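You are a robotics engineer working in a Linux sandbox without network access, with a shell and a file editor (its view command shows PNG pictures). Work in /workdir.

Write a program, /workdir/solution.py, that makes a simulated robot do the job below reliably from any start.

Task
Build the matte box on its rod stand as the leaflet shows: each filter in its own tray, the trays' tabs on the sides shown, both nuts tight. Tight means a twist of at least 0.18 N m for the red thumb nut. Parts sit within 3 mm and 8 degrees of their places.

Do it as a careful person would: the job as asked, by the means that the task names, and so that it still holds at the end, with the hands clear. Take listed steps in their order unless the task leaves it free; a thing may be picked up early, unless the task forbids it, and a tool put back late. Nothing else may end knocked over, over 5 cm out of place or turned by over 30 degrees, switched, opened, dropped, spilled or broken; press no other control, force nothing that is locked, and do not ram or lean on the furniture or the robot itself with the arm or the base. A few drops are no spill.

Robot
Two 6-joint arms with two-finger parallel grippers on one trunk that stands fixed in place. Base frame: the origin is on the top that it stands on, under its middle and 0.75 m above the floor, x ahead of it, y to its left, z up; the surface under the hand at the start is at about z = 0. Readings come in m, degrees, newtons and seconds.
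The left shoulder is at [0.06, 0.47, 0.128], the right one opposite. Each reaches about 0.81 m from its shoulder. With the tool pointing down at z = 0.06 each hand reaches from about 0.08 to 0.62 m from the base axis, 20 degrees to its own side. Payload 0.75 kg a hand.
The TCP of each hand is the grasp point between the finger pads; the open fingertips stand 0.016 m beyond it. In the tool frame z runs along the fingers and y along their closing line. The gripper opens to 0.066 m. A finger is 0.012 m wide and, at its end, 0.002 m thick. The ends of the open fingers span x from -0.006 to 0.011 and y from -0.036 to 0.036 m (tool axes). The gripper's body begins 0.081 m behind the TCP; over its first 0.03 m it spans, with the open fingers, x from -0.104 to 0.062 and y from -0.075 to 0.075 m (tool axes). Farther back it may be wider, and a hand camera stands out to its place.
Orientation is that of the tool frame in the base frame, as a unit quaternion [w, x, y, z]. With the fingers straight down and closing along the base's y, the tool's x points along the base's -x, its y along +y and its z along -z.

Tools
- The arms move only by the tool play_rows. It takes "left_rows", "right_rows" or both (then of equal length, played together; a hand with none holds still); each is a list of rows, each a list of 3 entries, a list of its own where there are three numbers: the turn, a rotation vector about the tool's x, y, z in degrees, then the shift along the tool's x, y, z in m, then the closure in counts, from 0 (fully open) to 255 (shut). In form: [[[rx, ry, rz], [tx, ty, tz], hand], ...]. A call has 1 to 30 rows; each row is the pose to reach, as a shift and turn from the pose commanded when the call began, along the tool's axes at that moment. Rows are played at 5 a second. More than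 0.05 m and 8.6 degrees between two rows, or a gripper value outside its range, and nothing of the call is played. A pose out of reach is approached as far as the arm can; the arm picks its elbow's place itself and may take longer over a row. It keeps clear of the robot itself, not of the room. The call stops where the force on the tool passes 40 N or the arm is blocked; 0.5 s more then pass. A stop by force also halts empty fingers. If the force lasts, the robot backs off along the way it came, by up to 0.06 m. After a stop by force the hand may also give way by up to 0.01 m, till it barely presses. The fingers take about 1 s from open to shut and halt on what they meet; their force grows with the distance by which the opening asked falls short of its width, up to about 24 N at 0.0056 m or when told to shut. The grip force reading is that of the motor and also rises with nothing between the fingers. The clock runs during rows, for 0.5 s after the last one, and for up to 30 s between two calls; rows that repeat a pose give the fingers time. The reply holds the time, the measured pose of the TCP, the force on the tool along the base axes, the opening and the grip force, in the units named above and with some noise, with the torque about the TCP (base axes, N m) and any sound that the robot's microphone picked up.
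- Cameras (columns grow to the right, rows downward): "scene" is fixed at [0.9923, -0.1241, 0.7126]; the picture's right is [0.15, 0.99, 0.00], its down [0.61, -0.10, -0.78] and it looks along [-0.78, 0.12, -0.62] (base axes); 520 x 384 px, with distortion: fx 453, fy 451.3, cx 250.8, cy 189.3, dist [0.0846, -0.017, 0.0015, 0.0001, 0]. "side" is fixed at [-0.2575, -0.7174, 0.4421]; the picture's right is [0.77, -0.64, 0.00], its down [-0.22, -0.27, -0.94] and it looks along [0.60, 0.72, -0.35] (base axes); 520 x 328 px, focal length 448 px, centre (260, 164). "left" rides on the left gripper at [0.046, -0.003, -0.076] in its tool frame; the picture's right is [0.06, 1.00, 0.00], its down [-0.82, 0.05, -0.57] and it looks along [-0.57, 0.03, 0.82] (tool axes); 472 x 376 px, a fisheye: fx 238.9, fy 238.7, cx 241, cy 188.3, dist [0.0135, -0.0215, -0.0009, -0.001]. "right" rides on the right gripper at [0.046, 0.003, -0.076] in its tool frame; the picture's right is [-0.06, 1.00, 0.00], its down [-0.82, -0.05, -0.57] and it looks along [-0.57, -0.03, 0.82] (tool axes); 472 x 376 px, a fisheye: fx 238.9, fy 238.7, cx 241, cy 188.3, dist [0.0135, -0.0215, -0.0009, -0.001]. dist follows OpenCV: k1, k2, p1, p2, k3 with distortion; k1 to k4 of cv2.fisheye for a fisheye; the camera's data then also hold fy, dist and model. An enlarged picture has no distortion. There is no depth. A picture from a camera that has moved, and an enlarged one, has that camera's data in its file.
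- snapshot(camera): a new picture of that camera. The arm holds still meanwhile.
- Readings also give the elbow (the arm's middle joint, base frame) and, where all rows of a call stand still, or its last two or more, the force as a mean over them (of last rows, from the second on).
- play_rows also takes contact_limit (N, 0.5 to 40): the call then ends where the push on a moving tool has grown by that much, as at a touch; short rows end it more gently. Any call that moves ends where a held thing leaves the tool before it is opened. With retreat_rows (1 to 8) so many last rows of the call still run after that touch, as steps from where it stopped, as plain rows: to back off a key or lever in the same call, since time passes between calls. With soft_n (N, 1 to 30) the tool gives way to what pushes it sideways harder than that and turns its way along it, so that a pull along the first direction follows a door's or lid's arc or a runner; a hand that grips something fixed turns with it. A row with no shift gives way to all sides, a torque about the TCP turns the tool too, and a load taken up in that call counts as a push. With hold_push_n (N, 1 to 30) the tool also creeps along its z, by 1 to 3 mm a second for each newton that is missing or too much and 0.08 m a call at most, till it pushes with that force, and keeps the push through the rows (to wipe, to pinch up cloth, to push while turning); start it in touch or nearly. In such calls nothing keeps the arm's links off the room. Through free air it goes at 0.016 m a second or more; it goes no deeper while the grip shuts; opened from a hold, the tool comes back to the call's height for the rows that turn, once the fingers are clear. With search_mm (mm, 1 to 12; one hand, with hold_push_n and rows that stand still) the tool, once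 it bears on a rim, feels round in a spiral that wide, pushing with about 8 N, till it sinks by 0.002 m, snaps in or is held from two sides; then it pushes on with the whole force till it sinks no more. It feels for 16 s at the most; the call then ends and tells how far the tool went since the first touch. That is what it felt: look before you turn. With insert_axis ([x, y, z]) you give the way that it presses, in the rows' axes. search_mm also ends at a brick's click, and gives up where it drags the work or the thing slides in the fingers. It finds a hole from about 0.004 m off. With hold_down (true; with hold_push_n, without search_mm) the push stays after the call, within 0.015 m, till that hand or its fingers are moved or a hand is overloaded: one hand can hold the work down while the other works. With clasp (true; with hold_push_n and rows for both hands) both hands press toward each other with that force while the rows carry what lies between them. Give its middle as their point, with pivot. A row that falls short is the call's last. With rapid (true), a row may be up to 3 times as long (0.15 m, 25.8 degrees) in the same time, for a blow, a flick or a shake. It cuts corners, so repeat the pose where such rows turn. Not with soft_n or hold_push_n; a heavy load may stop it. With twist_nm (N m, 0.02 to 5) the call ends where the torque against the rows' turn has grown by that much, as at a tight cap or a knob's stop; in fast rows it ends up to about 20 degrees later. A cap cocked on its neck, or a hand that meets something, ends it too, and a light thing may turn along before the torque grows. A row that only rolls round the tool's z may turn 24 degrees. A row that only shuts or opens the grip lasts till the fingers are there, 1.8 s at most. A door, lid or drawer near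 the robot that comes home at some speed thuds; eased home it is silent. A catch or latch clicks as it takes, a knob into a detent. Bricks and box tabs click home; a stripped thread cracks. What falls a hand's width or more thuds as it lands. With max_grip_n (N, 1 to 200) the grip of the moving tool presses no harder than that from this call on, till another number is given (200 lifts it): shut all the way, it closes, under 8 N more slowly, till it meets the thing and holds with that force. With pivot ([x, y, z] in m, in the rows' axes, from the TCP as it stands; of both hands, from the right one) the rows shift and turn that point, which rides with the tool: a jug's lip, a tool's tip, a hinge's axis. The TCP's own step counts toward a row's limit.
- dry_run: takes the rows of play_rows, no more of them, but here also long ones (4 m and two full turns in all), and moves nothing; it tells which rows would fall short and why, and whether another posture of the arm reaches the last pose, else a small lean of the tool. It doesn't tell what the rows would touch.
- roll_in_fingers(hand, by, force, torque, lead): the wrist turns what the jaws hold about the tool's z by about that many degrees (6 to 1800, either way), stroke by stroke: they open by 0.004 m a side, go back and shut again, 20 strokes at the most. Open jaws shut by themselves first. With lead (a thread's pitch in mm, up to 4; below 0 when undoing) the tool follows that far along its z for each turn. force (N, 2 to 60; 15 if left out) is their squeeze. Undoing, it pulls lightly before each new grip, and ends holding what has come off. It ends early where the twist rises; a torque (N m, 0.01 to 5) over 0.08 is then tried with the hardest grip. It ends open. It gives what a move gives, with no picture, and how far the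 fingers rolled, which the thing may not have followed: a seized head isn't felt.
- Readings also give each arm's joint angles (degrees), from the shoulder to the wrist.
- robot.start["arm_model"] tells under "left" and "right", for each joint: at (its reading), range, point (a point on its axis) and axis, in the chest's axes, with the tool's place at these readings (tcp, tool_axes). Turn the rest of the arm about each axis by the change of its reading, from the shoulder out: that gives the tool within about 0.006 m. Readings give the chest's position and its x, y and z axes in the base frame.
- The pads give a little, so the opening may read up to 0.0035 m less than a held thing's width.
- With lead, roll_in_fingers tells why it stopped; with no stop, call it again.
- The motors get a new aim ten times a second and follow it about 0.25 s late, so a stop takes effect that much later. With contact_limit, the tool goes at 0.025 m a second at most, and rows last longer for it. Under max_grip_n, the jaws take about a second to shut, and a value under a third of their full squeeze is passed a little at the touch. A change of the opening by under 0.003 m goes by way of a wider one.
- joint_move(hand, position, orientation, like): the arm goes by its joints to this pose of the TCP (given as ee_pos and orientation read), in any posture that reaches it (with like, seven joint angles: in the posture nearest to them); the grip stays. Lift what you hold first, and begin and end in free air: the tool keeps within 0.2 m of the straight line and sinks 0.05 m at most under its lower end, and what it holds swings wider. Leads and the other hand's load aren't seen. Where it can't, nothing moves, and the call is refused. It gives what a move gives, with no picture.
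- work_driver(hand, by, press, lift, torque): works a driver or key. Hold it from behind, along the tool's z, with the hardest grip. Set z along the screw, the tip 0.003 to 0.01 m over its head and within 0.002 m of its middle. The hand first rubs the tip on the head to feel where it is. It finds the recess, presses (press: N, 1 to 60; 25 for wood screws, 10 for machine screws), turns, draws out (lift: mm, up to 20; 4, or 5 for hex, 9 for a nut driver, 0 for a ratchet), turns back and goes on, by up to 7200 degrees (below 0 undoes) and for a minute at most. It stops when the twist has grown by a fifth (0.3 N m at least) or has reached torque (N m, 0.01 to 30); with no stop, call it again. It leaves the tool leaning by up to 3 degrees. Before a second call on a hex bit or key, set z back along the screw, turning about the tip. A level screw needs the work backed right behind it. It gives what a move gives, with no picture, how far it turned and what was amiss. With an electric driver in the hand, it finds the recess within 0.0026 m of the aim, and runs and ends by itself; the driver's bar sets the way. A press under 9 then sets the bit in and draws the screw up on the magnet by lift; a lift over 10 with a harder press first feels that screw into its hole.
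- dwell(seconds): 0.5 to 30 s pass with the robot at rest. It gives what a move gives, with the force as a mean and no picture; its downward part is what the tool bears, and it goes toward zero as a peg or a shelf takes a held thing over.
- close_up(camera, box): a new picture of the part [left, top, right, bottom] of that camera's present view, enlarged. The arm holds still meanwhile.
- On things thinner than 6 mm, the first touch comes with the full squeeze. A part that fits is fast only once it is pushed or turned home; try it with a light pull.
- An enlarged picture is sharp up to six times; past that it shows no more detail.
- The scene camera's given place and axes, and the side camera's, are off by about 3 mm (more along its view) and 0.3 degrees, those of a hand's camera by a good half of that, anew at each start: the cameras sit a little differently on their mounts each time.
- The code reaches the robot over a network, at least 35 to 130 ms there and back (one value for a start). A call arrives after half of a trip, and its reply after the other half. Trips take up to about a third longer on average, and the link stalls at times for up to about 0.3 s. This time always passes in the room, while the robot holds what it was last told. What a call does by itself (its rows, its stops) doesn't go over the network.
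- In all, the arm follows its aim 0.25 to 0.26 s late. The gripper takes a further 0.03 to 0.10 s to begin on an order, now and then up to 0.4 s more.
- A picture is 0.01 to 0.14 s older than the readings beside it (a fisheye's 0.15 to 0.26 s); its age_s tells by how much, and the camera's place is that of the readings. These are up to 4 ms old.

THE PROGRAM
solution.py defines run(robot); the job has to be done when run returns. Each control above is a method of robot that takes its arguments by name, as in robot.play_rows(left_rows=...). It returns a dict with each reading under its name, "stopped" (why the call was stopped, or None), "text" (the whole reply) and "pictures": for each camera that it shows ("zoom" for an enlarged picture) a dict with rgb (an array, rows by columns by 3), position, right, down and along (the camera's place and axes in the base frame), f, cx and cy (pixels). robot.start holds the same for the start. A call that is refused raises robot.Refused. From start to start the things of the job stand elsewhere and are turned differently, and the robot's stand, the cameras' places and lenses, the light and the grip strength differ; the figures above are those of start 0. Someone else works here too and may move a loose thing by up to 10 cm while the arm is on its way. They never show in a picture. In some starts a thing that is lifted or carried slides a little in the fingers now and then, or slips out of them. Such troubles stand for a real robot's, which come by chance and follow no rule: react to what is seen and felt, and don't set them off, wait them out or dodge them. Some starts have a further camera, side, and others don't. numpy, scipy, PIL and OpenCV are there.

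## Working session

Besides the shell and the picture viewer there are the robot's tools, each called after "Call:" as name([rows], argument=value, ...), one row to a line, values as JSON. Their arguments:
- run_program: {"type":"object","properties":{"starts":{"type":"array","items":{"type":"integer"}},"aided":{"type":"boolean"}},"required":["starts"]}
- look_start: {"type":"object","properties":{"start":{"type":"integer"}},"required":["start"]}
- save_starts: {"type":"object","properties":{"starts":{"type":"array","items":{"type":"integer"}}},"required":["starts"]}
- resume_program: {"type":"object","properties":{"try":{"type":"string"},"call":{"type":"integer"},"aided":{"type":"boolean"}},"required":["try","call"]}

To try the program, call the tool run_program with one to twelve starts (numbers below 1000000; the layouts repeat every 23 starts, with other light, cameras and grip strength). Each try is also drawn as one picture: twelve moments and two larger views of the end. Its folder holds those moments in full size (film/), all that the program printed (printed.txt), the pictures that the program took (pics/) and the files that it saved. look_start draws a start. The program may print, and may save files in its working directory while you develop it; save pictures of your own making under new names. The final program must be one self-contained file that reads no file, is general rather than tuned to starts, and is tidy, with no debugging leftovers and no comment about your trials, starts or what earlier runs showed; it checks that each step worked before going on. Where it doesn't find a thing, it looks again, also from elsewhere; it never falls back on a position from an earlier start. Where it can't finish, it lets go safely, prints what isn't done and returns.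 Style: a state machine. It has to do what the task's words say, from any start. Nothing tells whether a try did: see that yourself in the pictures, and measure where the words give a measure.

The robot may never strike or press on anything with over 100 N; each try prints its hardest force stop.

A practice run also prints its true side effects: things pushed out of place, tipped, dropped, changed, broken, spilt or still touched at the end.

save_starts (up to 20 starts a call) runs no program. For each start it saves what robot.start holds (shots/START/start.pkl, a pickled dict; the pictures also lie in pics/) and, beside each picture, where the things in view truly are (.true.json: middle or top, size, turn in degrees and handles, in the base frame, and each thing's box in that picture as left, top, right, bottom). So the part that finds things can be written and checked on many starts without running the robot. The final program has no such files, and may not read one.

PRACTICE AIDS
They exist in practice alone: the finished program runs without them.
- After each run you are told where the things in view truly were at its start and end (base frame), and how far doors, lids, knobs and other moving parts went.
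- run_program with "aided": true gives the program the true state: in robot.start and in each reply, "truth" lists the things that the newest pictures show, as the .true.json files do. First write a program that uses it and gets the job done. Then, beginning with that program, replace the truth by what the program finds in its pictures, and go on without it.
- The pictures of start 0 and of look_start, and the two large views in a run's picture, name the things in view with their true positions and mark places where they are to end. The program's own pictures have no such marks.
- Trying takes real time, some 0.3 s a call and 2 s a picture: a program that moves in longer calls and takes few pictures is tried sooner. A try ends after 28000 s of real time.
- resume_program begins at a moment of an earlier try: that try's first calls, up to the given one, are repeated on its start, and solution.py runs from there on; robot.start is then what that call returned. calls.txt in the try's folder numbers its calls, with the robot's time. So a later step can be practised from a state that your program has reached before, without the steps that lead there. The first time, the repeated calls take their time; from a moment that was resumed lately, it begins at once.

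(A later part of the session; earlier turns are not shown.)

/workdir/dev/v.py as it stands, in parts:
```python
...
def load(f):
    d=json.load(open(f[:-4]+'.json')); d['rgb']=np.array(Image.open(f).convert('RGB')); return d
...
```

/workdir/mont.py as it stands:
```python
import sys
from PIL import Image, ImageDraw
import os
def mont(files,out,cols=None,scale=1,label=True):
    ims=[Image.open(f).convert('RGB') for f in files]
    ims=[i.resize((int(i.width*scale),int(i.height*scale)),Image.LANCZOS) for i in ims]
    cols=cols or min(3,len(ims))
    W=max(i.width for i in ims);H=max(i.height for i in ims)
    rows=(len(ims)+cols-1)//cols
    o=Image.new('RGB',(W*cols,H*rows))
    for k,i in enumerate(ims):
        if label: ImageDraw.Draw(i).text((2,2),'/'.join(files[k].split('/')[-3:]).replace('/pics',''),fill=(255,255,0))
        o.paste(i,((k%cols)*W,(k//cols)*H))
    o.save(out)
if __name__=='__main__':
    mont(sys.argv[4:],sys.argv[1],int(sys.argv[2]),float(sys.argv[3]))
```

```bash
cd /workdir && cat src/d_vision.py
```

```text
# ---------------------------------------------------------------- seeing: solids fitted to pictures

class Link:
    """One rigid step of a chain of frames. With a spread (mm, degrees) a fit may correct it."""

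    def __init__(self, T, spread=None):
        self.T = np.array(T)
        self.trust(spread)

    def trust(self, spread):
        """Takes the present value as the expected one, within this spread along its own axes."""
        self.expected = self.T.copy()
        self.weight = None
        if spread is not None:
            self.weight = np.diag(np.r_[np.broadcast_to(spread[0], 3) * MM, np.broadcast_to(spread[1], 3) * DEG] ** -2.0)
        return self


def chain_pose(chain):
    T = np.eye(4)
    for link in chain:
        T = T @ link.T
    return T


class Body:
    """A shape at the end of a chain of links. One that is not fitted only hides the others."""

    def __init__(self, shape, chain, fitted=True):
        self.shape, self.chain, self.fitted = shape, list(chain), fitted

    @property
    def T(self):
        return chain_pose(self.chain)


def camera_pose(data):
    u, _, vt = np.linalg.svd(np.c_[data["right"], data["down"], data["along"]])
    return pose(u @ vt, data["position"])


class Picture:
    """An image, its lens, the chain of links that ends at the camera, and the bodies that may show in it."""

    def __init__(self, data, chain, bodies=()):
        self.rgb = np.asarray(data["rgb"])
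        self.image = cv2.GaussianBlur(self.rgb.astype(np.float32), (0, 0), 0.8)
        self.size = np.array(self.rgb.shape[1::-1])
        self.focal = np.array([data["f"], data.get("fy") or data["f"]], float)
        self.centre = np.array([data["cx"], data["cy"]], float) - 0.5
        self.model, self.dist = data.get("model"), data.get("dist")
        self.chain, self.bodies = list(chain), list(bodies)
        self._maps = {}

    @property
    def T(self):
        return chain_pose(self.chain)

    def lens(self, p):
        """Pixels of points given in the camera's frame."""
        if self.model == "fisheye":
            r = np.hypot(p[..., 0], p[..., 1]) + 1e-12
            angle = np.minimum(np.arctan2(r, p[..., 2]), 1.5)
            a2, k = angle * angle, self.dist
            xy = p[..., :2] * (angle * (1 + a2 * (k[0] + a2 * (k[1] + a2 * (k[2] + a2 * k[3])))) / r)[..., None]
        else:
            xy = p[..., :2] / np.maximum(p[..., 2:], 1e-3)
            if self.dist is not None:
                k1, k2, p1, p2, k3 = self.dist
                x, y = xy[..., 0], xy[..., 1]
                r2 = np.minimum(x * x + y * y, 1.5)
                gain = 1 + r2 * (k1 + r2 * (k2 + r2 * k3))
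                xy = np.stack([x * gain + 2 * p1 * x * y + p2 * (r2 + 2 * x * x),
                               y * gain + p1 * (r2 + 2 * y * y) + 2 * p2 * x * y], -1)
        return xy * self.focal + self.centre

    def pixels(self, points):
        return self.lens(apply(inv(self.T), points))

    def rays(self, pixels):
        """Directions in the base frame through these pixels."""
        xy = ((np.asarray(pixels, float).reshape(-1, 1, 2)) - self.centre) / self.focal
        if self.model == "fisheye":
            xy = cv2.fisheye.undistortPoints(xy, np.eye(3), np.asarray(self.dist, float))
        elif self.dist is not None:
            xy = cv2.undistortPoints(xy, np.eye(3), np.asarray(self.dist, float))
        return unit(np.c_[xy.reshape(-1, 2), np.ones(len(xy))]) @ self.T[:3, :3].T

    def inside(self, uv, margin=2):
        ok = ((uv >= margin) & (uv <= self.size - 1 - margin)).all(-1)
        if self.model == "fisheye":
            ok &= np.linalg.norm((uv - self.centre) / self.focal, axis=-1) < 0.97
        return ok

    def hidden(self, points, skip=None):
        """Which of these points (base frame) lie behind one of the bodies."""
        hidden, eye = np.zeros(len(points), bool), self.T[:3, 3]
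        for body in self.bodies:
            if body is not skip and not hidden.all():
                back = inv(body.T)
                hidden[~hidden] = body.shape.blocks(apply(back, points[~hidden]), apply(back, eye))
        return hidden

    def orientation_maps(self, tolerance):
        """For eight directions, how clear an edge across that direction lies within the tolerance (px)."""
        if tolerance not in self._maps:
            soft = cv2.GaussianBlur(self.image, (0, 0), 0.7)
            gx, gy = (cv2.Sobel(soft, cv2.CV_32F, dx, 1 - dx, scale=1 / 8) for dx in (1, 0))
            xx, yy, xy = (gx * gx).mean(2), (gy * gy).mean(2), (gx * gy).mean(2)
            strength = np.sqrt(np.hypot(xx - yy, 2 * xy))
            strength = strength ** 2 / (strength ** 2 + 3.0 ** 2)
            angle = 0.5 * np.arctan2(2 * xy, xx - yy)
            disc = cv2.getStructuringElement(cv2.MORPH_ELLIPSE, (2 * (tolerance // 2) + 1,) * 2)
            maps = []
            for k in range(8):
                response = cv2.dilate(strength * np.cos(angle - k * np.pi / 8) ** 16, disc)
                maps.append(cv2.GaussianBlur(response, (0, 0), tolerance / 2.5))
            maps = np.array(maps)
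            self._maps[tolerance] = maps - 0.7 * maps.mean(0)
        return self._maps[tolerance]


class Marks:
    """Points on the edges of one body that a picture should show."""

    def __init__(self, picture, body, spacing, margin=2):
        self.picture, self.body = picture, body
        e = body.shape.edges
        to_camera = inv(picture.T) @ body.T
        eye = inv(to_camera)[:3, 3]
        view = unit(eye - (e["a"] + e["b"]) / 2)
        face1, face2 = (e["n1"] * view).sum(1), (e["n2"] * view).sum(1)
        outline = (face1 * face2 < 0) & (e["kind"] != FLAT)
        shown = np.where(e["kind"] == ROUND, outline, (e["kind"] == FLAT) | (np.maximum(face1, face2) > 0))
        depth = np.maximum(np.linalg.norm(eye - (e["a"] + e["b"]) / 2, axis=1), 0.05)
        length = np.linalg.norm(np.cross(e["b"] - e["a"], view), axis=1) / depth * picture.focal[0]
        total = np.floor(np.cumsum(np.where(shown, np.minimum(length / spacing, 200), 0)) + 0.5).astype(int)
        counts = np.diff(np.r_[0, total])
        index = np.repeat(np.arange(len(counts)), counts)
        part = (np.arange(len(index)) - np.repeat(total - counts, counts) + 0.5) / counts[index]
        points = e["a"][index] + part[:, None] * (e["b"] - e["a"])[index]
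        seen = apply(to_camera, points)
        keep = picture.inside(picture.lens(seen), margin) & (seen[:, 2] > 0.02)
        probes = apply(body.T, points[keep] + 0.15 * MM * e["free"][index[keep]])
        keep[keep] = ~picture.hidden(probes)
        index, points = index[keep], points[keep]
        self.index, self.part, self.outline = index, part[keep], outline[index]
        self.tangents = unit(e["b"] - e["a"])[index]
        self.outward = unit(np.cross(self.tangents, eye - points))
        self.outward *= np.where((self.outward * e["free"][index]).sum(1) < 0, -1, 1)[:, None]
        rounded = np.where(self.outline[:, None], self.outward, e["free"][index])
        self.points = points + e["bevel"][index, None] * (rounded - (e["n1"] + e["n2"])[index])

    def __len__(self):
        return len(self.points)

    def project(self, T=None):
        """Pixels of the marks and the edges' normals there, pointing out of the body."""
        T = inv(self.picture.T) @ (self.body.T if T is None else T)
        uv = self.picture.lens(apply(T, self.points))
        along = unit(self.picture.lens(apply(T, self.points + 0.2 * MM * self.tangents)) - uv)
        out = self.picture.lens(apply(T, self.points + 0.2 * MM * self.outward)) - uv
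        normal = along[:, ::-1] * (1, -1)
        return uv, normal * np.where((normal * out).sum(1) < 0, -1, 1)[:, None]

    def scan(self, reach):
        """Reads the picture across each mark and keeps the clearness and the place of the steps found."""
        self.origin, self.normal = self.project()
        steps = np.arange(-reach - 2, reach + 3, dtype=np.float32)
        line = self.origin[:, None] + steps[None, :, None] * self.normal[:, None]
        along = self.normal[:, None, ::-1] * (1, -1)
        profile = sum(cv2.remap(self.picture.image, (line + s * along).astype(np.float32), None, cv2.INTER_LINEAR,
                                borderMode=cv2.BORDER_REPLICATE) for s in (-3, -1, 1, 3)) / 4
        slope = np.sqrt((((profile[:, 2:] - profile[:, :-2]) / 2) ** 2).mean(2))
        left, mid, right = slope[:, :-2], slope[:, 1:-1], slope[:, 2:]
        peak = (mid >= left) & (mid > right) & (mid > 1.0) & self.picture.inside(line[:, 2:-2], 1)
        self.places = steps[2:-2] + np.where(peak, 0.5 * (left - right) / np.minimum(left - 2 * mid + right, -1e-6), 0)
        self.clearness = np.where(peak, mid ** 2 / (mid ** 2 + 3.5 ** 2) * (1 + mid / 40), 0)

    def match(self, width):
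        """For each mark, how far (px) the likely step lies from its present place, and how sure that is."""
        uv = self.picture.pixels(apply(self.body.T, self.points))
        offsets = self.places - ((uv - self.origin) * self.normal).sum(1)[:, None]
        odds = self.clearness * np.exp(-0.5 * (offsets / width) ** 2)
        best = odds.argmax(1)[:, None]
        top = np.take_along_axis(odds, best, 1)[:, 0]
        return np.take_along_axis(offsets, best, 1)[:, 0], top / (odds.sum(1) + 0.15)

    def jacobian(self, columns, size):
        """How each mark moves along its normal (px) with the twists of the links."""
        camera = self.picture.T
        points = apply(self.body.T, self.points)
        seen = apply(inv(camera), points)
        uv = self.picture.lens(seen)
        slope = np.stack([((self.picture.lens(seen + 1e-6 * axis) - uv) * self.normal).sum(1) for axis in np.eye(3)], 1)
        slope = slope @ camera[:3, :3].T / 1e-6
        J = np.zeros((len(points), size))
        for chain, sign in ((self.body.chain, 1), (self.picture.chain, -1)):
            T = np.eye(4)
            for link in chain:
                T = T @ link.T
                if link in columns:
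                    k = columns[link]
                    J[:, k:k + 3] += sign * slope @ T[:3, :3]
                    J[:, k + 3:k + 6] += sign * np.cross(points - T[:3, 3], slope) @ T[:3, :3]
        return J


def marks_of(pictures, spacing, margin=2):
    found = [Marks(p, body, spacing, margin) for p in pictures for body in p.bodies if body.fitted]
    return [m for m in found if len(m)]


class Fit:
    """Corrects the free links so that the bodies' edges lie on the steps in the pictures."""

    def __init__(self, pictures, widths=(6, 3, 1.5, 1), spacing=8):
        links = [link for p in pictures for chain in [p.chain] + [b.chain for b in p.bodies if b.fitted]
                 for link in chain if link.weight is not None]
        self.columns = {link: 6 * k for k, link in enumerate(dict.fromkeys(links))}
        for width in widths:
            self.marks = marks_of(pictures, spacing)
            for m in self.marks:
                m.scan(int(3 * width) + 1)
            for narrowing in (1.0, 0.85, 0.7):
                self.step(max(width * narrowing, 0.9))

    def step(self, width):
        size = 6 * len(self.columns)
        H, g = np.zeros((size, size)), np.zeros(size)
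        for link, k in self.columns.items():
            H[k:k + 6, k:k + 6] = link.weight
            g[k:k + 6] = link.weight @ to_twist(inv(link.T) @ link.expected)
        for m in self.marks:
            offset, sure = m.match(width)
            J = m.jacobian(self.columns, size)
            w = sure * np.where(m.outline, 1.0, 0.4) / (1.0 + 0.5 * width) ** 2
            H += J.T @ (w[:, None] * J)
            g += J.T @ (w * offset)
        self.covariance = np.linalg.inv(H)
        delta = self.covariance @ g
        for link, k in self.columns.items():
            link.T = link.T @ from_twist(delta[k:k + 6])

    def support(self, shape=None, picture=None, width=1.2):
        """The share of a shape's outline that lies on a step, and the number of marks that this rests on."""
        hits = [(np.abs(offset) < width)[m.outline] & (sure > 0.25)[m.outline] for m in self.marks
                if shape in (None, m.body.shape) and picture in (None, m.picture) for offset, sure in [m.match(width)]]
        hits = np.concatenate(hits) if hits else np.zeros(0)
        return hits.sum() / max(len(hits), 1), len(hits)

    def spread(self, link):
        """The standard deviations of a link's twist (mm, degrees)."""
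        k = self.columns[link]
        return np.sqrt(np.diag(self.covariance)[k:k + 6]) / np.r_[[MM] * 3, [DEG] * 3]


def direction_bins(normal):
    return np.round(np.arctan2(normal[..., 1], normal[..., 0]) / (np.pi / 8)).astype(int) % 8


def aim_camera(picture, link, degrees, rolls=(0,), tolerance=4):
    """Turns a link about its camera so that the bodies beyond that link fall on the picture's edges."""
    reach = int(picture.focal[0] * degrees * DEG) + 1
    marks = [m for m in marks_of([picture], 9, -reach // 2) if link not in m.body.chain]
    if not marks:
        return 0.0
    points = np.vstack([apply(inv(picture.T) @ m.body.T, m.points) for m in marks])
    bins = direction_bins(np.vstack([m.project()[1] for m in marks]))
    weights = np.concatenate([np.where(m.outline, 1.0, 0.4) for m in marks])
    maps = picture.orientation_maps(tolerance)
    view = unit(unit(points).mean(0))
    across = unit(np.cross(view, (1, 0, 0)))
    axes = np.array([across, np.cross(view, across), view])
    step = 0.75 * tolerance / picture.focal[0] * (view[2] if picture.model is None else 1.0)
    grid = np.arange(-int(degrees * DEG / step), int(degrees * DEG / step) + 1) * step
    best = (-np.inf, None)
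    for roll in rolls:
        turns = np.stack(np.meshgrid(grid, grid, [roll * DEG]), -1).reshape(-1, 3)
        rolled = points @ rotvec_matrix(view * roll * DEG).T
        uv = picture.lens(rolled)
        flow = np.array([(picture.lens(rolled + 1e-4 * np.cross(a, rolled)) - uv) / 1e-4 for a in axes[:2]])
        moved = (uv + np.tensordot(turns[:, :2], flow, 1) + 0.5).astype(np.int32)
        u, v = moved[..., 0], moved[..., 1]
        ok = (u >= 0) & (v >= 0) & (u < picture.size[0]) & (v < picture.size[1])
        scores = (maps[bins, v * ok, u * ok] * ok) @ weights / weights.sum()
        if scores.max() > best[0]:
            best = (scores.max(), turns[scores.argmax()])
    swing = rotvec_matrix(best[1][:2] @ axes[:2]) @ rotvec_matrix(view * best[1][2])
    after = chain_pose(picture.chain[picture.chain.index(link) + 1:])
    link.T = link.T @ after @ pose(swing.T) @ inv(after)
    return best[0]
```

```bash
cd /workdir && cat dev/base.py dev/v.py dev/calib.py dev/models0.py; cat solution.py
```

```text
import numpy as np, pickle, cv2, time
from scipy.spatial.transform import Rotation as Rot
def q2R(q): return Rot.from_quat([q[1],q[2],q[3],q[0]]).as_matrix()
def R2q(R):
    q=Rot.from_matrix(R).as_quat(); return [float(q[3]),float(q[0]),float(q[1]),float(q[2])]
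DOWN=np.diag([-1.,1,-1])
def Rz(a): return Rot.from_euler('z',a,degrees=True).as_matrix()
def Ry(a): return Rot.from_euler('y',a,degrees=True).as_matrix()
def Rx(a): return Rot.from_euler('x',a,degrees=True).as_matrix()
def proj(c,P):
    d=np.array(P)-c['position']; v=np.array([d@c['right'],d@c['down'],d@c['along']])
    if c.get('model')=='fisheye':
        r=np.hypot(v[0],v[1]); th=np.arctan2(r,v[2]); k=c['dist']
        td=th*(1+k[0]*th**2+k[1]*th**4+k[2]*th**6+k[3]*th**8)
        return np.array([c['cx']+c['f']*td*v[0]/r,c['cy']+c['fy']*td*v[1]/r])
    x=v[:2]/v[2]
    if c.get('model')=='radial':
        r2=x@x; x=x*(1+c['dist'][0]*r2+c['dist'][1]*r2*r2)
    return np.array([c['cx']+c['f']*x[0],c['cy']+c.get('fy',c['f'])*x[1]])
def log(*a):
    with open('log.txt','a') as f: print(*a,file=f)
class Dev:
    def __init__(s,robot):
        s.r=robot; st=robot.start; s.last=st
        s.cmd={h:(np.array(st[h+'_ee_pos']),q2R(st[h+'_orientation'])) for h in('left','right')}
        s.g={'left':0,'right':0}
    def move(s,h,p,R,g=None,**kw):
        if g is not None: s.g[h]=g
        p0,R0=s.cmd[h]
        rv=Rot.from_matrix(R0.T@R).as_rotvec(degrees=True); t=R0.T@(np.array(p)-p0)
        n=int(max(np.linalg.norm(rv)/7.5,np.linalg.norm(t)/0.035,1))+1
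        rows=[[list(map(float,rv*k/n)),list(map(float,t*k/n)),s.g[h]] for k in range(1,n+1)]
        rows+= [rows[-1]]*2
        r=s.r.play_rows(**{h+'_rows':rows},**kw); s.last=r
        s.cmd[h]=(np.array(p),R)
        e=np.array(r[h+'_ee_pos'])-p
        if np.linalg.norm(e)>0.015 or r['stopped']: s.cmd[h]=(np.array(r[h+'_ee_pos']),q2R(r[h+'_orientation']))
        log('move',h,np.round(p,3),'err',np.round(e*1000,1),np.round(Rot.from_matrix(q2R(r[h+'_orientation'])@R.T).as_rotvec(degrees=True),1),r['stopped'],r[h+'_joint angles'])
        return r
    def viewpose(s,T,az,el,dist):
        # camera axis aimed at T; az: heading of view; el: depression angle
        R=Rz(az)@Ry(-(90-el-34.8))@DOWN
        al=R@np.array([-0.57,0,0.82]); al/=np.linalg.norm(al)
        cam=np.array(T)-al*dist
        return cam-R@np.array([0.046,0,-0.076]),R
    def look(s,h,T,az,el,dist,boxes=(80,)):
        p,R=s.viewpose(T,az,el,dist); s.move(h,p,R)
        c=s.r.snapshot(camera=h)['pictures'][h]; s.c=c
        for b in boxes:
            s.zoom(h,c,T,b)
        return c
    def zoom(s,h,c,T,b):
        u=proj(c,T); H,W=c['rgb'].shape[:2]; b=min(b,H-2); u=np.clip(u,b/2,[W-b/2,H-b/2])
        return s.r.close_up(camera=h,box=[int(u[0]-b/2),int(u[1]-b/2),int(u[0]+b/2),int(u[1]+b/2)])['pictures']['zoom']
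import glob,json,pickle,os,sys
for f in sorted(glob.glob('/workdir/src/*.py')): exec(compile(open(f).read(),f,'exec'))
from PIL import Image
np.set_printoptions(precision=3,suppress=True,linewidth=180)
def load(f):
    d=json.load(open(f[:-4]+'.json')); d['rgb']=np.array(Image.open(f).convert('RGB')); return d
def rundir(n): return glob.glob('/workdir/runs/%03d_*'%n)[0]
def pic(n,k): return load(glob.glob(rundir(n)+'/pics/%03d_*.png'%k)[0])
def overlay(p,scale=2,gamma=0.7,spacing=4,label=''):
    im=(255*(p.rgb/255.)**gamma).astype(np.uint8); im=cv2.resize(im,None,fx=scale,fy=scale,interpolation=cv2.INTER_CUBIC)
    for m in marks_of([p],spacing):
        m.scan(4); off,sure=m.match(1.2)
        for (u,v),o,s,ol in zip(m.origin,off,sure,m.outline):
            col=(0,255,0) if abs(o)<1.2 and s>0.25 else (255,0,0) if ol else (255,0,255)
            cv2.circle(im,(int(((u+.5)*scale-.5)*16),int(((v+.5)*scale-.5)*16)),8 if scale<1.5 else 14,col,-1,cv2.LINE_AA,4)
    if label: cv2.putText(im,label,(3,12),cv2.FONT_HERSHEY_SIMPLEX,0.42,(255,255,0),1,cv2.LINE_AA)
    return im
def sheet(ims,out='/workdir/view/a.png',cols=3):
    W=max(i.shape[1] for i in ims);H=max(i.shape[0] for i in ims); cols=min(cols,len(ims))
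    o=np.zeros((H*((len(ims)+cols-1)//cols),W*cols,3),np.uint8)
    for k,i in enumerate(ims): o[(k//cols)*H:(k//cols)*H+i.shape[0],(k%cols)*W:(k%cols)*W+i.shape[1]]=i
    Image.fromarray(o).save(out)
def truth(start):
    seen={}
    for f in glob.glob(f'/workdir/shots/{start%23}/pics/*.true.json'):
        for t in json.load(open(f))['things']: seen[(t['name'],tuple(t['centre']))]=t
    out={}
    for (n,c),t in sorted(seen.items()): out[n if n not in out else n+'2']=t
    return out
def tpose(t): return shift(*t['centre'])@turn('z',t['yaw'])@shift(0,0,-t['size'][2]/2)
exec(open('/workdir/dev/v.py').read()); exec(open('/workdir/dev/models0.py').read())
def make_shots(specs,body_T):
    """specs: list of (run,[pic numbers]) ; body_T: run -> pose.  One free camera link per spec."""
    shots=[]
    for run,ks in specs:
        ds=[pic(run,k) for k in ks]; link=Link(camera_pose(ds[0]),(20,6))
        shots.append([Picture(d,[link]) for d in ds])
        for p in shots[-1]: p.run=run
    return shots
def setshape(shots,shape,body_T):
    for s in shots:
        for p in s: p.bodies=[Body(shape,[Link(body_T[p.run] if p.run in body_T else None)])]
def calibrate(shots,builder,p,body_T,fixed,widths=(8,6,4,3,2,2,1.5,1,1),sig=2.0):
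    names=[k for k in p if k not in fixed]; p=dict(p); p0=dict(p)
    for width in widths:
        shape=builder(p); setshape(shots,shape,body_T)
        pert=[builder({**p,n:p[n]+0.01}) for n in names]
        src=shape.edges['source']
        def ends(sh):
            A=[];B=[]
            for k,i,j,s0,s1 in src:
                if k<0: a,b=np.array(sh.lines[int(i)])*MM
                else: a,b=sh.pieces[int(k)].points[[int(i),int(j)]]
                A.append(a+s0*(b-a));B.append(a+s1*(b-a))
            return np.array(A),np.array(B)
        A0,B0=ends(shape); D=[[(x-y)/0.01 for x,y in zip(ends(sh),(A0,B0))] for sh in pert]
        pics=[q for s in shots for q in s]; cols={s[0].chain[0]:6*k for k,s in enumerate(shots)}; n=6*len(cols); N=n+len(names)
        H=np.zeros((N,N)); g=np.zeros(N)
        for l,k in cols.items(): H[k:k+6,k:k+6]=l.weight; g[k:k+6]=l.weight@to_twist(inv(l.T)@l.expected)
        H[n:,n:]=np.eye(len(names))/sig**2; g[n:]=np.array([p0[k]-p[k] for k in names])/sig**2
        for m in marks_of(pics,5):
            m.scan(int(3*width)+1); off,sure=m.match(width); J=m.jacobian(cols,N)
            uv=m.picture.pixels(apply(m.body.T,m.points))
            for k,(dA,dB) in enumerate(D):
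                dP=dA[m.index]*(1-m.part[:,None])+dB[m.index]*m.part[:,None]
                J[:,n+k]=((m.picture.pixels(apply(m.body.T,m.points+dP*0.01))-uv)*m.normal).sum(1)/0.01
            w=sure*np.where(m.outline,1,.4)/(1+.5*width)**2
            H+=J.T@(w[:,None]*J); g+=J.T@(w*off)
        C=np.linalg.inv(H); d=C@g
        for l,k in cols.items(): l.T=l.T@from_twist(d[k:k+6])
        for k,nm in enumerate(names): p[nm]+=d[n+k]
    setshape(shots,builder(p),body_T)
    print(', '.join('%s=%.2f(%.2f)'%(nm,p[nm],C[n+k,n+k]**.5) for k,nm in enumerate(names)))
    return p
def coarse(shots,deg=7):
    for s in shots:
        l=s[0].chain[0]
        sc=aim_camera(s[0],l,deg,rolls=(-6,-3,0,3,6),tolerance=10)
        Fit(s[:1],widths=(10,8,6,4))
        print('aim',round(sc,2),to_twist(inv(l.expected)@l.T)/np.r_[[MM]*3,[DEG]*3])
DS=json.load(open('/workdir/dev/ds1.json'))
def fixed_shots(name,BT,maxtilt=1,off=np.eye(4)):
    shots=[]
    for s,c,f in DS[name]:
        t=truth(s)[name]
        if t['tilt']>maxtilt: continue
        d=load(f); link=Link(camera_pose(d),((4,4,6),0.5) if name in('rod stand','blue filter tray') else ((8,8,8),0.7)); p=Picture(d,[link]); p.run=('s',s); BT[p.run]=tpose(t)@off; shots.append([p])
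    return shots
def coarse2(shots,thr=0.35):
    out=[]
    for s in shots:
        aim_camera(s[0],s[0].chain[0],0.9,tolerance=6); f=Fit(s,widths=(6,4,3)); sup=f.support(width=3)[0]
        if sup>thr: out.append(s)
    print('kept',len(out),'of',len(shots)); return out
# parametric first guesses (mm)
P0=dict(
 stand=dict(L=210,W=100,hb=8,cx0=-75,cx1=25,cw=90,cz0=17,cz1=39,sx=-56,ss=60,sr=3,sh=61,ex0=-103,ex1=-87,ew=90,ez=39,rz=27,rr=7.5,rx1=46,rs=60,bev=1.2),
 housing=dict(L=98,W=124,H=106,ft=6,fw=90,bx0=8,bx1=13,wt=5,rd=6,r3a=24.5,r3b=26.5,r2a=38.5,r2b=40.5,r1a=47,hx=-31,hs=60,hr=3.6,oz=60,orad=40,bev=0.3,fl=6),
 tray=dict(T=10,W=112,H=130,ph=106,pw=5.5,lip=4,lt=2.4,tw=28,tz=102,bh=6,ty=50,bev=1.0),
 hood=dict(L=64,W=156,H=122,ft=4,fw=112,fh=104,w0=100,z0=0,zt0=100,zt1=100,sx0=-9,sx1=9,sw=44,slx=2.6,slw=32,ow=88,oz0=8,oz1=92,bev=1.0),
 flag=dict(bx0=-45,bx1=-33,bw=44,bz0=22,H=48,tx0=-41,tx1=-37,tw=30,px0=-33,px1=10,px2=45,W=150,pw0=44,pz0=24,pz2=40,pt=3,bev=1.0),
)
def stand(p):
    g=type('o',(),p); b=g.bev
    ps=[box(-g.L/2,g.L/2,-g.W/2,g.W/2,0,g.hb,bevel=b),box(g.cx0,g.cx1,-g.cw/2,g.cw/2,g.cz0,g.cz1,bevel=b),box(g.ex0,g.ex1,-g.ew/2,g.ew/2,g.hb,g.ez,bevel=b)]
    for s in(-1,1):
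        ps+=[rod(g.sx,s*g.ss/2,g.sr,'z',g.cz1,g.sh,12),rod(s*g.rs/2,g.rz,g.rr,'x',g.ex1,g.rx1,16)]
    return Shape(ps)
def housing(p):
    g=type('o',(),p); b=g.bev; w=g.W/2; x1=g.L/2
    ps=[box(-x1,g.bx0,-g.fw/2,g.fw/2,0,g.ft,bevel=b),box(g.bx0,g.bx1,-w,w,0,g.H,bore=(0,g.oz,g.orad),bevel=b),box(g.bx1,x1,-w,w,0,g.fl,bevel=b)]
    ls=ring(0,g.oz,g.orad,'x',g.bx0,48)+ring(0,g.oz,g.orad,'x',g.bx1,48)
    for s in(-1,1):
        ps+=[box(g.bx1,x1,s*(w-g.wt),s*w,g.fl,g.H,bevel=b)]
        for a,c in((g.r3a,g.r3b),(g.r2a,g.r2b),(g.r1a,x1)): ps+=[box(a,c,s*(w-g.wt-g.rd),s*(w-g.wt),g.fl,g.H,bevel=b)]
        ls+=ring(g.hx,s*g.hs/2,g.hr,'z',g.ft,16)
    return Shape(ps,ls)
def tray(p):
    g=type('o',(),p); b=g.bev; w=g.W/2; t=g.T/2
    ps=[box(-t,t,-w,w,0,g.bh,bevel=b),box(-t,t,g.ty,g.ty+g.tw,g.tz,g.H,bevel=1.3)]
    for s in(-1,1):
        ps+=[box(-t,t,s*(w-g.pw),s*w,g.bh,g.ph,bevel=b)]
        for u in(-1,1): ps+=[box(u*(t-g.lt),u*t,s*(w-g.pw-g.lip),s*(w-g.pw),g.bh,g.ph,bevel=0.5)]
    return Shape(ps)
def hood(p):
    g=type('o',(),p); x0=-g.L/2; x1=x0+g.ft; x2=g.L/2
    ps=[box(x0,x1,-g.fw/2,g.fw/2,0,g.fh,bevel=0.4),
        Piece([(x1,-g.w0/2,g.z0),(x1,g.w0/2,g.z0),(x1,g.w0/2,g.zt0),(x1,-g.w0/2,g.zt0)],[(x2,-g.W/2,g.z0),(x2,g.W/2,g.z0),(x2,g.W/2,g.zt1),(x2,-g.W/2,g.zt1)]),
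        box(g.sx0,g.sx1,-g.sw/2,g.sw/2,g.zt0-1,g.H,bevel=g.bev)]
    m=(g.sx0+g.sx1)/2
    def rect(c): return list(zip(c,c[1:]+c[:1]))
    ls=rect([(m-g.slx,-g.slw/2,g.H),(m+g.slx,-g.slw/2,g.H),(m+g.slx,g.slw/2,g.H),(m-g.slx,g.slw/2,g.H)])
    ls+=rect([(x0,-g.ow/2,g.oz0),(x0,g.ow/2,g.oz0),(x0,g.ow/2,g.oz1),(x0,-g.ow/2,g.oz1)])
    return Shape(ps,ls)
def flag(p):
    g=type('o',(),p)
    z=lambda x:g.pz0+(x-g.px0)*(g.pz2-g.pz0)/(g.px2-g.px0)
    o=[(g.px0,-g.pw0/2),(g.px1,-g.W/2),(g.px2,-g.W/2),(g.px2,g.W/2),(g.px1,g.W/2),(g.px0,g.pw0/2)]
    return Shape([box(g.bx0,g.bx1,-g.bw/2,g.bw/2,g.bz0,g.H,bevel=g.bev),box(g.tx0,g.tx1,-g.tw/2,g.tw/2,0,g.bz0,bevel=0.4),
       Piece([(x,y,z(x)-g.pt) for x,y in o],[(x,y,z(x)) for x,y in o])])
P0['board']=dict(rl=122,rw=20,rh=24,rt=4.5,fl=110,fw=14,fh=24,ft=4.5,bx=-160,y1=150,y2=208,y3=262,y4=312)
def rack(x,y,l,w,h,t,**o):
    return [box(x-l/2,x+l/2,y-w/2,y-w/2+t,0,h,**o),box(x-l/2,x+l/2,y+w/2-t,y+w/2,0,h,**o),box(x-l/2,x-l/2+t,y-w/2+t,y+w/2-t,0,h,**o),box(x+l/2-t,x+l/2,y-w/2+t,y+w/2-t,0,h,**o)]
def trays(p):
    g=type('o',(),p); ps=[]
    for y,a in((g.y1,-90),(g.y2,90)):
        T=shift(g.bx,y,0)@turn('z',a)
        for q in tray(p).pieces:
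            v=apply(T,q.points/MM); n=len(v)//2; ps.append(Piece(v[:n],v[n:],bevel=q.bevel/MM))
        ps+=rack(g.bx,y,g.rl,g.rw,g.rh,g.rt,bevel=.5)
    for y in(g.y3,g.y4): ps+=rack(g.bx,y,g.fl,g.fw,g.fh,g.ft,bevel=.5)+[box(g.bx-50,g.bx+50,y-2,y+2,0,100,bevel=.4)]
    return Shape(ps)
import sys,json; sys.path.insert(0,'/workdir/dev')
from base import *
def run(robot):
    d=Dev(robot); rng=np.random.default_rng(0); recs=[]
    def rec(h):
        r=robot.snapshot(camera=h); recs.append((h,{k:v for k,v in d.last.items() if k not in('pictures','text','truth')},r['pictures'][h],d.cmd[h]))
        return r['pictures'][h]
    T={}
    for t in robot.start['truth']: T[t['name']+('2' if t['name'] in T else '')]=t
    bx,by=T['matte box kit board']['centre'][:2]
    # gripper portraits
    P=np.array([0.3,-0.12,0.2])
    d.move('left',[0.3,0.25,0.3],DOWN)
    d.move('right',P,DOWN)
    c=d.look('left',P+[0,0,0.05],-90,3,0.33,(150,))
    d.move('right',P,Rz(90)@DOWN); d.zoom('left',c,P+[0,0,0.05],150); d.zoom('left',c,P+[0,0,0.02],80); rec('right')
    d.move('right',P,Rz(90)@DOWN,g=150); d.move('right',P,Rz(90)@DOWN); d.zoom('left',c,P+[0,0,0.02],80); rec('right')
    d.move('right',P,Rz(90)@DOWN,g=255); d.move('right',P,Rz(90)@DOWN); d.zoom('left',c,P+[0,0,0.02],80); rec('right')
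    d.move('right',P,DOWN,g=0); d.zoom('left',c,P+[0,0,0.02],80)
    for h,o,s in(('right','left',-1),('left','right',1)):
        d.move(o,[0.25,-s*0.45,0.3],DOWN)
        for k in range(16):
            tgt=np.array([bx-0.13+rng.uniform(-.04,.04),by+0.06+rng.uniform(-.08,.12)+0.03*s,0.05])
            az=-s*rng.uniform(-20,120); el=rng.uniform(40,72); 
            p,R=d.viewpose(tgt,az,el,rng.uniform(0.27,0.36)); p[2]=max(p[2],0.2); p[0]=np.clip(p[0],0.14,bx)
            d.move(h,p,R); rec(h)
    pickle.dump((recs,robot.start['arm_model']),open('recs.pkl','wb'))
```

```bash
cd /workdir && python3 mont.py view/a.png 2 1.5 start0/pics/000_scene.png start0/pics/000_side.png start0/pics/000_left.png start0/pics/000_right.png; ls runs/011_start0 runs/011_start0/pics | head -80; python3 -c "
import json;print(json.dumps(json.load(open('shots/0/pics/000_scene.true.json')))[:3000])"
```

```text
runs/011_start0:
calls.txt
film
film.png
log.txt
pics
printed.txt
recs.pkl
solution.py

runs/011_start0/pics:
000_left.json
000_left.png
000_right.json
000_right.png
000_scene.json
000_scene.png
000_side.json
000_side.png
005_left.json
005_left.png
006_zoom.json
006_zoom.png
008_zoom.json
008_zoom.png
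009_zoom.json
009_zoom.png
010_right.json
010_right.png
014_zoom.json
014_zoom.png
015_right.json
015_right.png
018_zoom.json
018_zoom.png
019_right.json
019_right.png
022_zoom.json
022_zoom.png
026_right.json
026_right.png
028_right.json
028_right.png
031_right.json
031_right.png
033_right.json
033_right.png
035_right.json
035_right.png
038_right.json
038_right.png
040_right.json
040_right.png
043_right.json
043_right.png
045_right.json
045_right.png
047_right.json
047_right.png
050_right.json
050_right.png
052_right.json
052_right.png
055_right.json
055_right.png
057_right.json
057_right.png
060_right.json
060_right.png
062_right.json
062_right.png
066_left.json
066_left.png
068_left.json
068_left.png
071_left.json
071_left.png
073_left.json
073_left.png
075_left.json
{"time_s": 0.0, "things": [{"name": "filter housing", "centre": [0.484, 0.279, 0.064], "size": [0.098, 0.124, 0.106], "yaw": -92.0, "tilt": 0, "foot_top_z": [0.011, 0.117], "box": [384, 230, 459, 324]}, {"name": "blue filter tray", "centre": [0.256, 0.08, 0.076], "size": [0.01, 0.134, 0.13], "yaw": -90.0, "tilt": 0, "foot_top_z": [0.011, 0.141], "box": [283, 168, 304, 231]}, {"name": "yellow filter tray", "centre": [0.234, 0.138, 0.076], "size": [0.01, 0.134, 0.13], "yaw": 90.0, "tilt": 0, "foot_top_z": [0.011, 0.141], "box": [307, 152, 328, 228]}, {"name": "grey square filter", "centre": [0.245, 0.242, 0.061], "size": [0.004, 0.1, 0.1], "yaw": -90.0, "tilt": 0, "foot_top_z": [0.011, 0.111], "box": [352, 166, 374, 222]}, {"name": "orange square filter", "centre": [0.245, 0.192, 0.061], "size": [0.004, 0.1, 0.1], "yaw": -90.0, "tilt": 0, "foot_top_z": [0.011, 0.111], "box": [331, 167, 351, 223]}, {"name": "lens hood", "centre": [0.156, -0.339, 0.072], "size": [0.064, 0.156, 0.122], "yaw": -105.0, "tilt": 0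, "foot_top_z": [0.011, 0.133], "box": [64, 156, 127, 236]}, {"name": "top flag", "centre": [0.415, -0.342, 0.035], "size": [0.09, 0.15, 0.048], "yaw": -90.0, "tilt": 0, "foot_top_z": [0.011, 0.059], "box": [47, 260, 113, 329]}, {"name": "red thumb nut", "centre": [0.385, -0.092, 0.018], "size": [0.026, 0.026, 0.014], "yaw": -67.0, "tilt": 0, "foot_top_z": [0.011, 0.025], "box": [214, 266, 228, 278]}, {"name": "red thumb nut", "centre": [0.169, -0.033, 0.018], "size": [0.026, 0.026, 0.014], "yaw": 107.0, "tilt": 0, "foot_top_z": [0.011, 0.025], "box": [231, 196, 242, 206]}, {"name": "rod stand", "centre": [0.295, -0.075, 0.042], "size": [0.21, 0.1, 0.061], "yaw": -90.0, "tilt": 0, "foot_top_z": [0.011, 0.072], "box": [175, 210, 277, 265]}, {"name": "matte box kit board", "centre": [0.405, -0.07, 0.024], "size": [0.68, 0.52, 0.048], "yaw": -90.0, "tilt": 0, "foot_top_z": [0.0, 0.048], "box": [30, 187, 467, 390]}, {"name": "matte box leaflet", "centre": [0.566, -0.07, 0.144], "size": [0.42, 0.193, 0.265], "yaw": -90.0, "tilt": 0, "foot_top_z": [0.011, 0.276], "box": [69, 256, 412, 389]}]}
```

View /workdir/view/a.png

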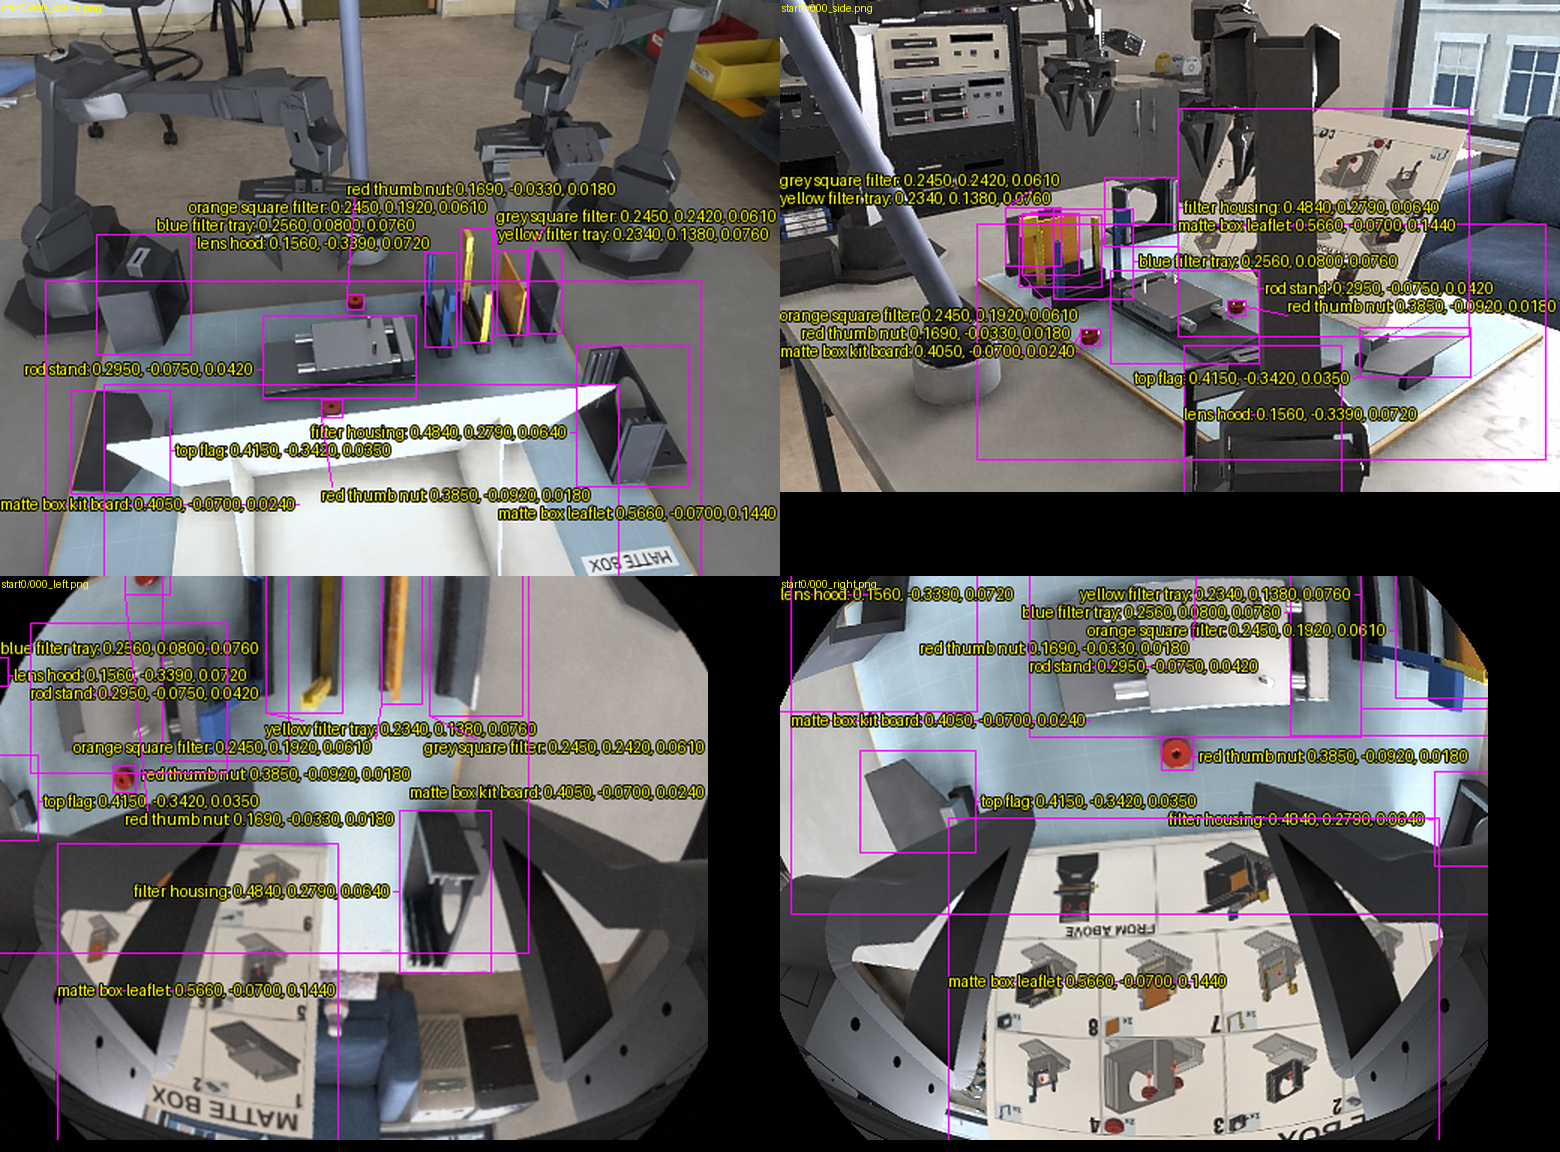

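```bash
cd /workdir && P=runs/011_start0/pics; python3 mont.py view/a.png 3 1.1 $P/006_zoom.png $P/008_zoom.png $P/009_zoom.png $P/014_zoom.png $P/018_zoom.png $P/022_zoom.png $P/010_right.png $P/015_right.png $P/019_right.png; cat $P/010_right.json; cat $P/006_zoom.json; head -12 runs/011_start0/log.txt
```

```text
{"position": [0.2991, -0.1659, 0.2736], "right": [-0.9972, 0.0749, 0.0014], "down": [0.0623, 0.8191, 0.5702], "along": [0.0415, 0.5688, -0.8214], "f": 238.9, "cx": 241.0, "cy": 188.3, "fy": 238.7, "dist": [0.0135, -0.0215, -0.0009, -0.001], "model": "fisheye", "age_s": 0.231}{"position": [0.2972, 0.2084, 0.2703], "right": [0.9985, 0.0357, -0.0417], "down": [0.0432, -0.0438, 0.9982], "along": [0.0339, -0.9984, -0.0452], "f": 698.1, "cx": 255.8, "cy": 250.3, "age_s": 0.245}move left [0.3  0.25 0.3 ] err [ 1.  -4.3 -2.7] [-0.1  0.1 -0.2] None [42.8, -4.4, 0.0, 81.8, 0.2, 102.6, 42.6]
move right [ 0.3  -0.12  0.2 ] err [ 2.7  0.2 -3.9] [-0.5  0.3  0. ] None [55.3, 13.6, 0.0, 78.3, 0.0, 88.8, 55.2]
move left [0.3   0.121 0.257] err [-0.5  0.1  4.1] [-0.2 -0.4 -0. ] None [38.6, -9.4, 0.0, 109.1, 49.9, 53.7, -72.9]
move right [ 0.3  -0.12  0.2 ] err [ 1.9 -0.1 -3.6] [-0.2  0.1 -0.9] None [55.4, 13.2, 0.0, 78.7, -0.2, 88.4, -33.8]
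move right [ 0.3  -0.12  0.2 ] err [ 1.6 -0.3 -3.4] [-0.4  0.2 -0.3] None [55.4, 13.2, 0.0, 78.7, -0.1, 88.5, -34.3]
move right [ 0.3  -0.12  0.2 ] err [ 1.5 -0.2 -3.3] [-0.2  0.2 -0.3] None [55.4, 13.2, 0.0, 78.7, 0.0, 88.5, -34.3]
move right [ 0.3  -0.12  0.2 ] err [ 1.8 -0.5 -3.2] [-0.4  0.1 -0.4] None [55.4, 13.2, 0.0, 78.7, -0.2, 88.5, -34.2]
move right [ 0.3  -0.12  0.2 ] err [ 1.7 -0.5 -3.1] [-0.4  0.1 -0.4] None [55.4, 13.2, 0.0, 78.7, -0.2, 88.5, -34.2]
move right [ 0.3  -0.12  0.2 ] err [ 1.3 -0.2 -3.3] [-0.3  0.1  0.1] None [55.4, 13.1, 0.0, 78.8, -0.1, 88.4, 55.3]
move left [0.25 0.45 0.3 ] err [-2.2  0.  -4.1] [-0.9  0.3 -0.5] None [5.1, -30.3, 0.0, 105.1, 1.0, 105.4, 4.9]
move right [ 0.14  -0.017  0.211] err [ 1.  -2.3  1.6] [-0.1 -0.6  0. ] None [86.3, 21.4, 0.0, 64.9, -15.1, 96.3, 99.3]
move right [ 0.288 -0.145  0.271] err [-3.4 -2.5  0.9] [ 0.1 -0.3 -0.3] None [55.7, 8.7, 0.0, 70.7, -1.2, 102.5, -26.4]
```

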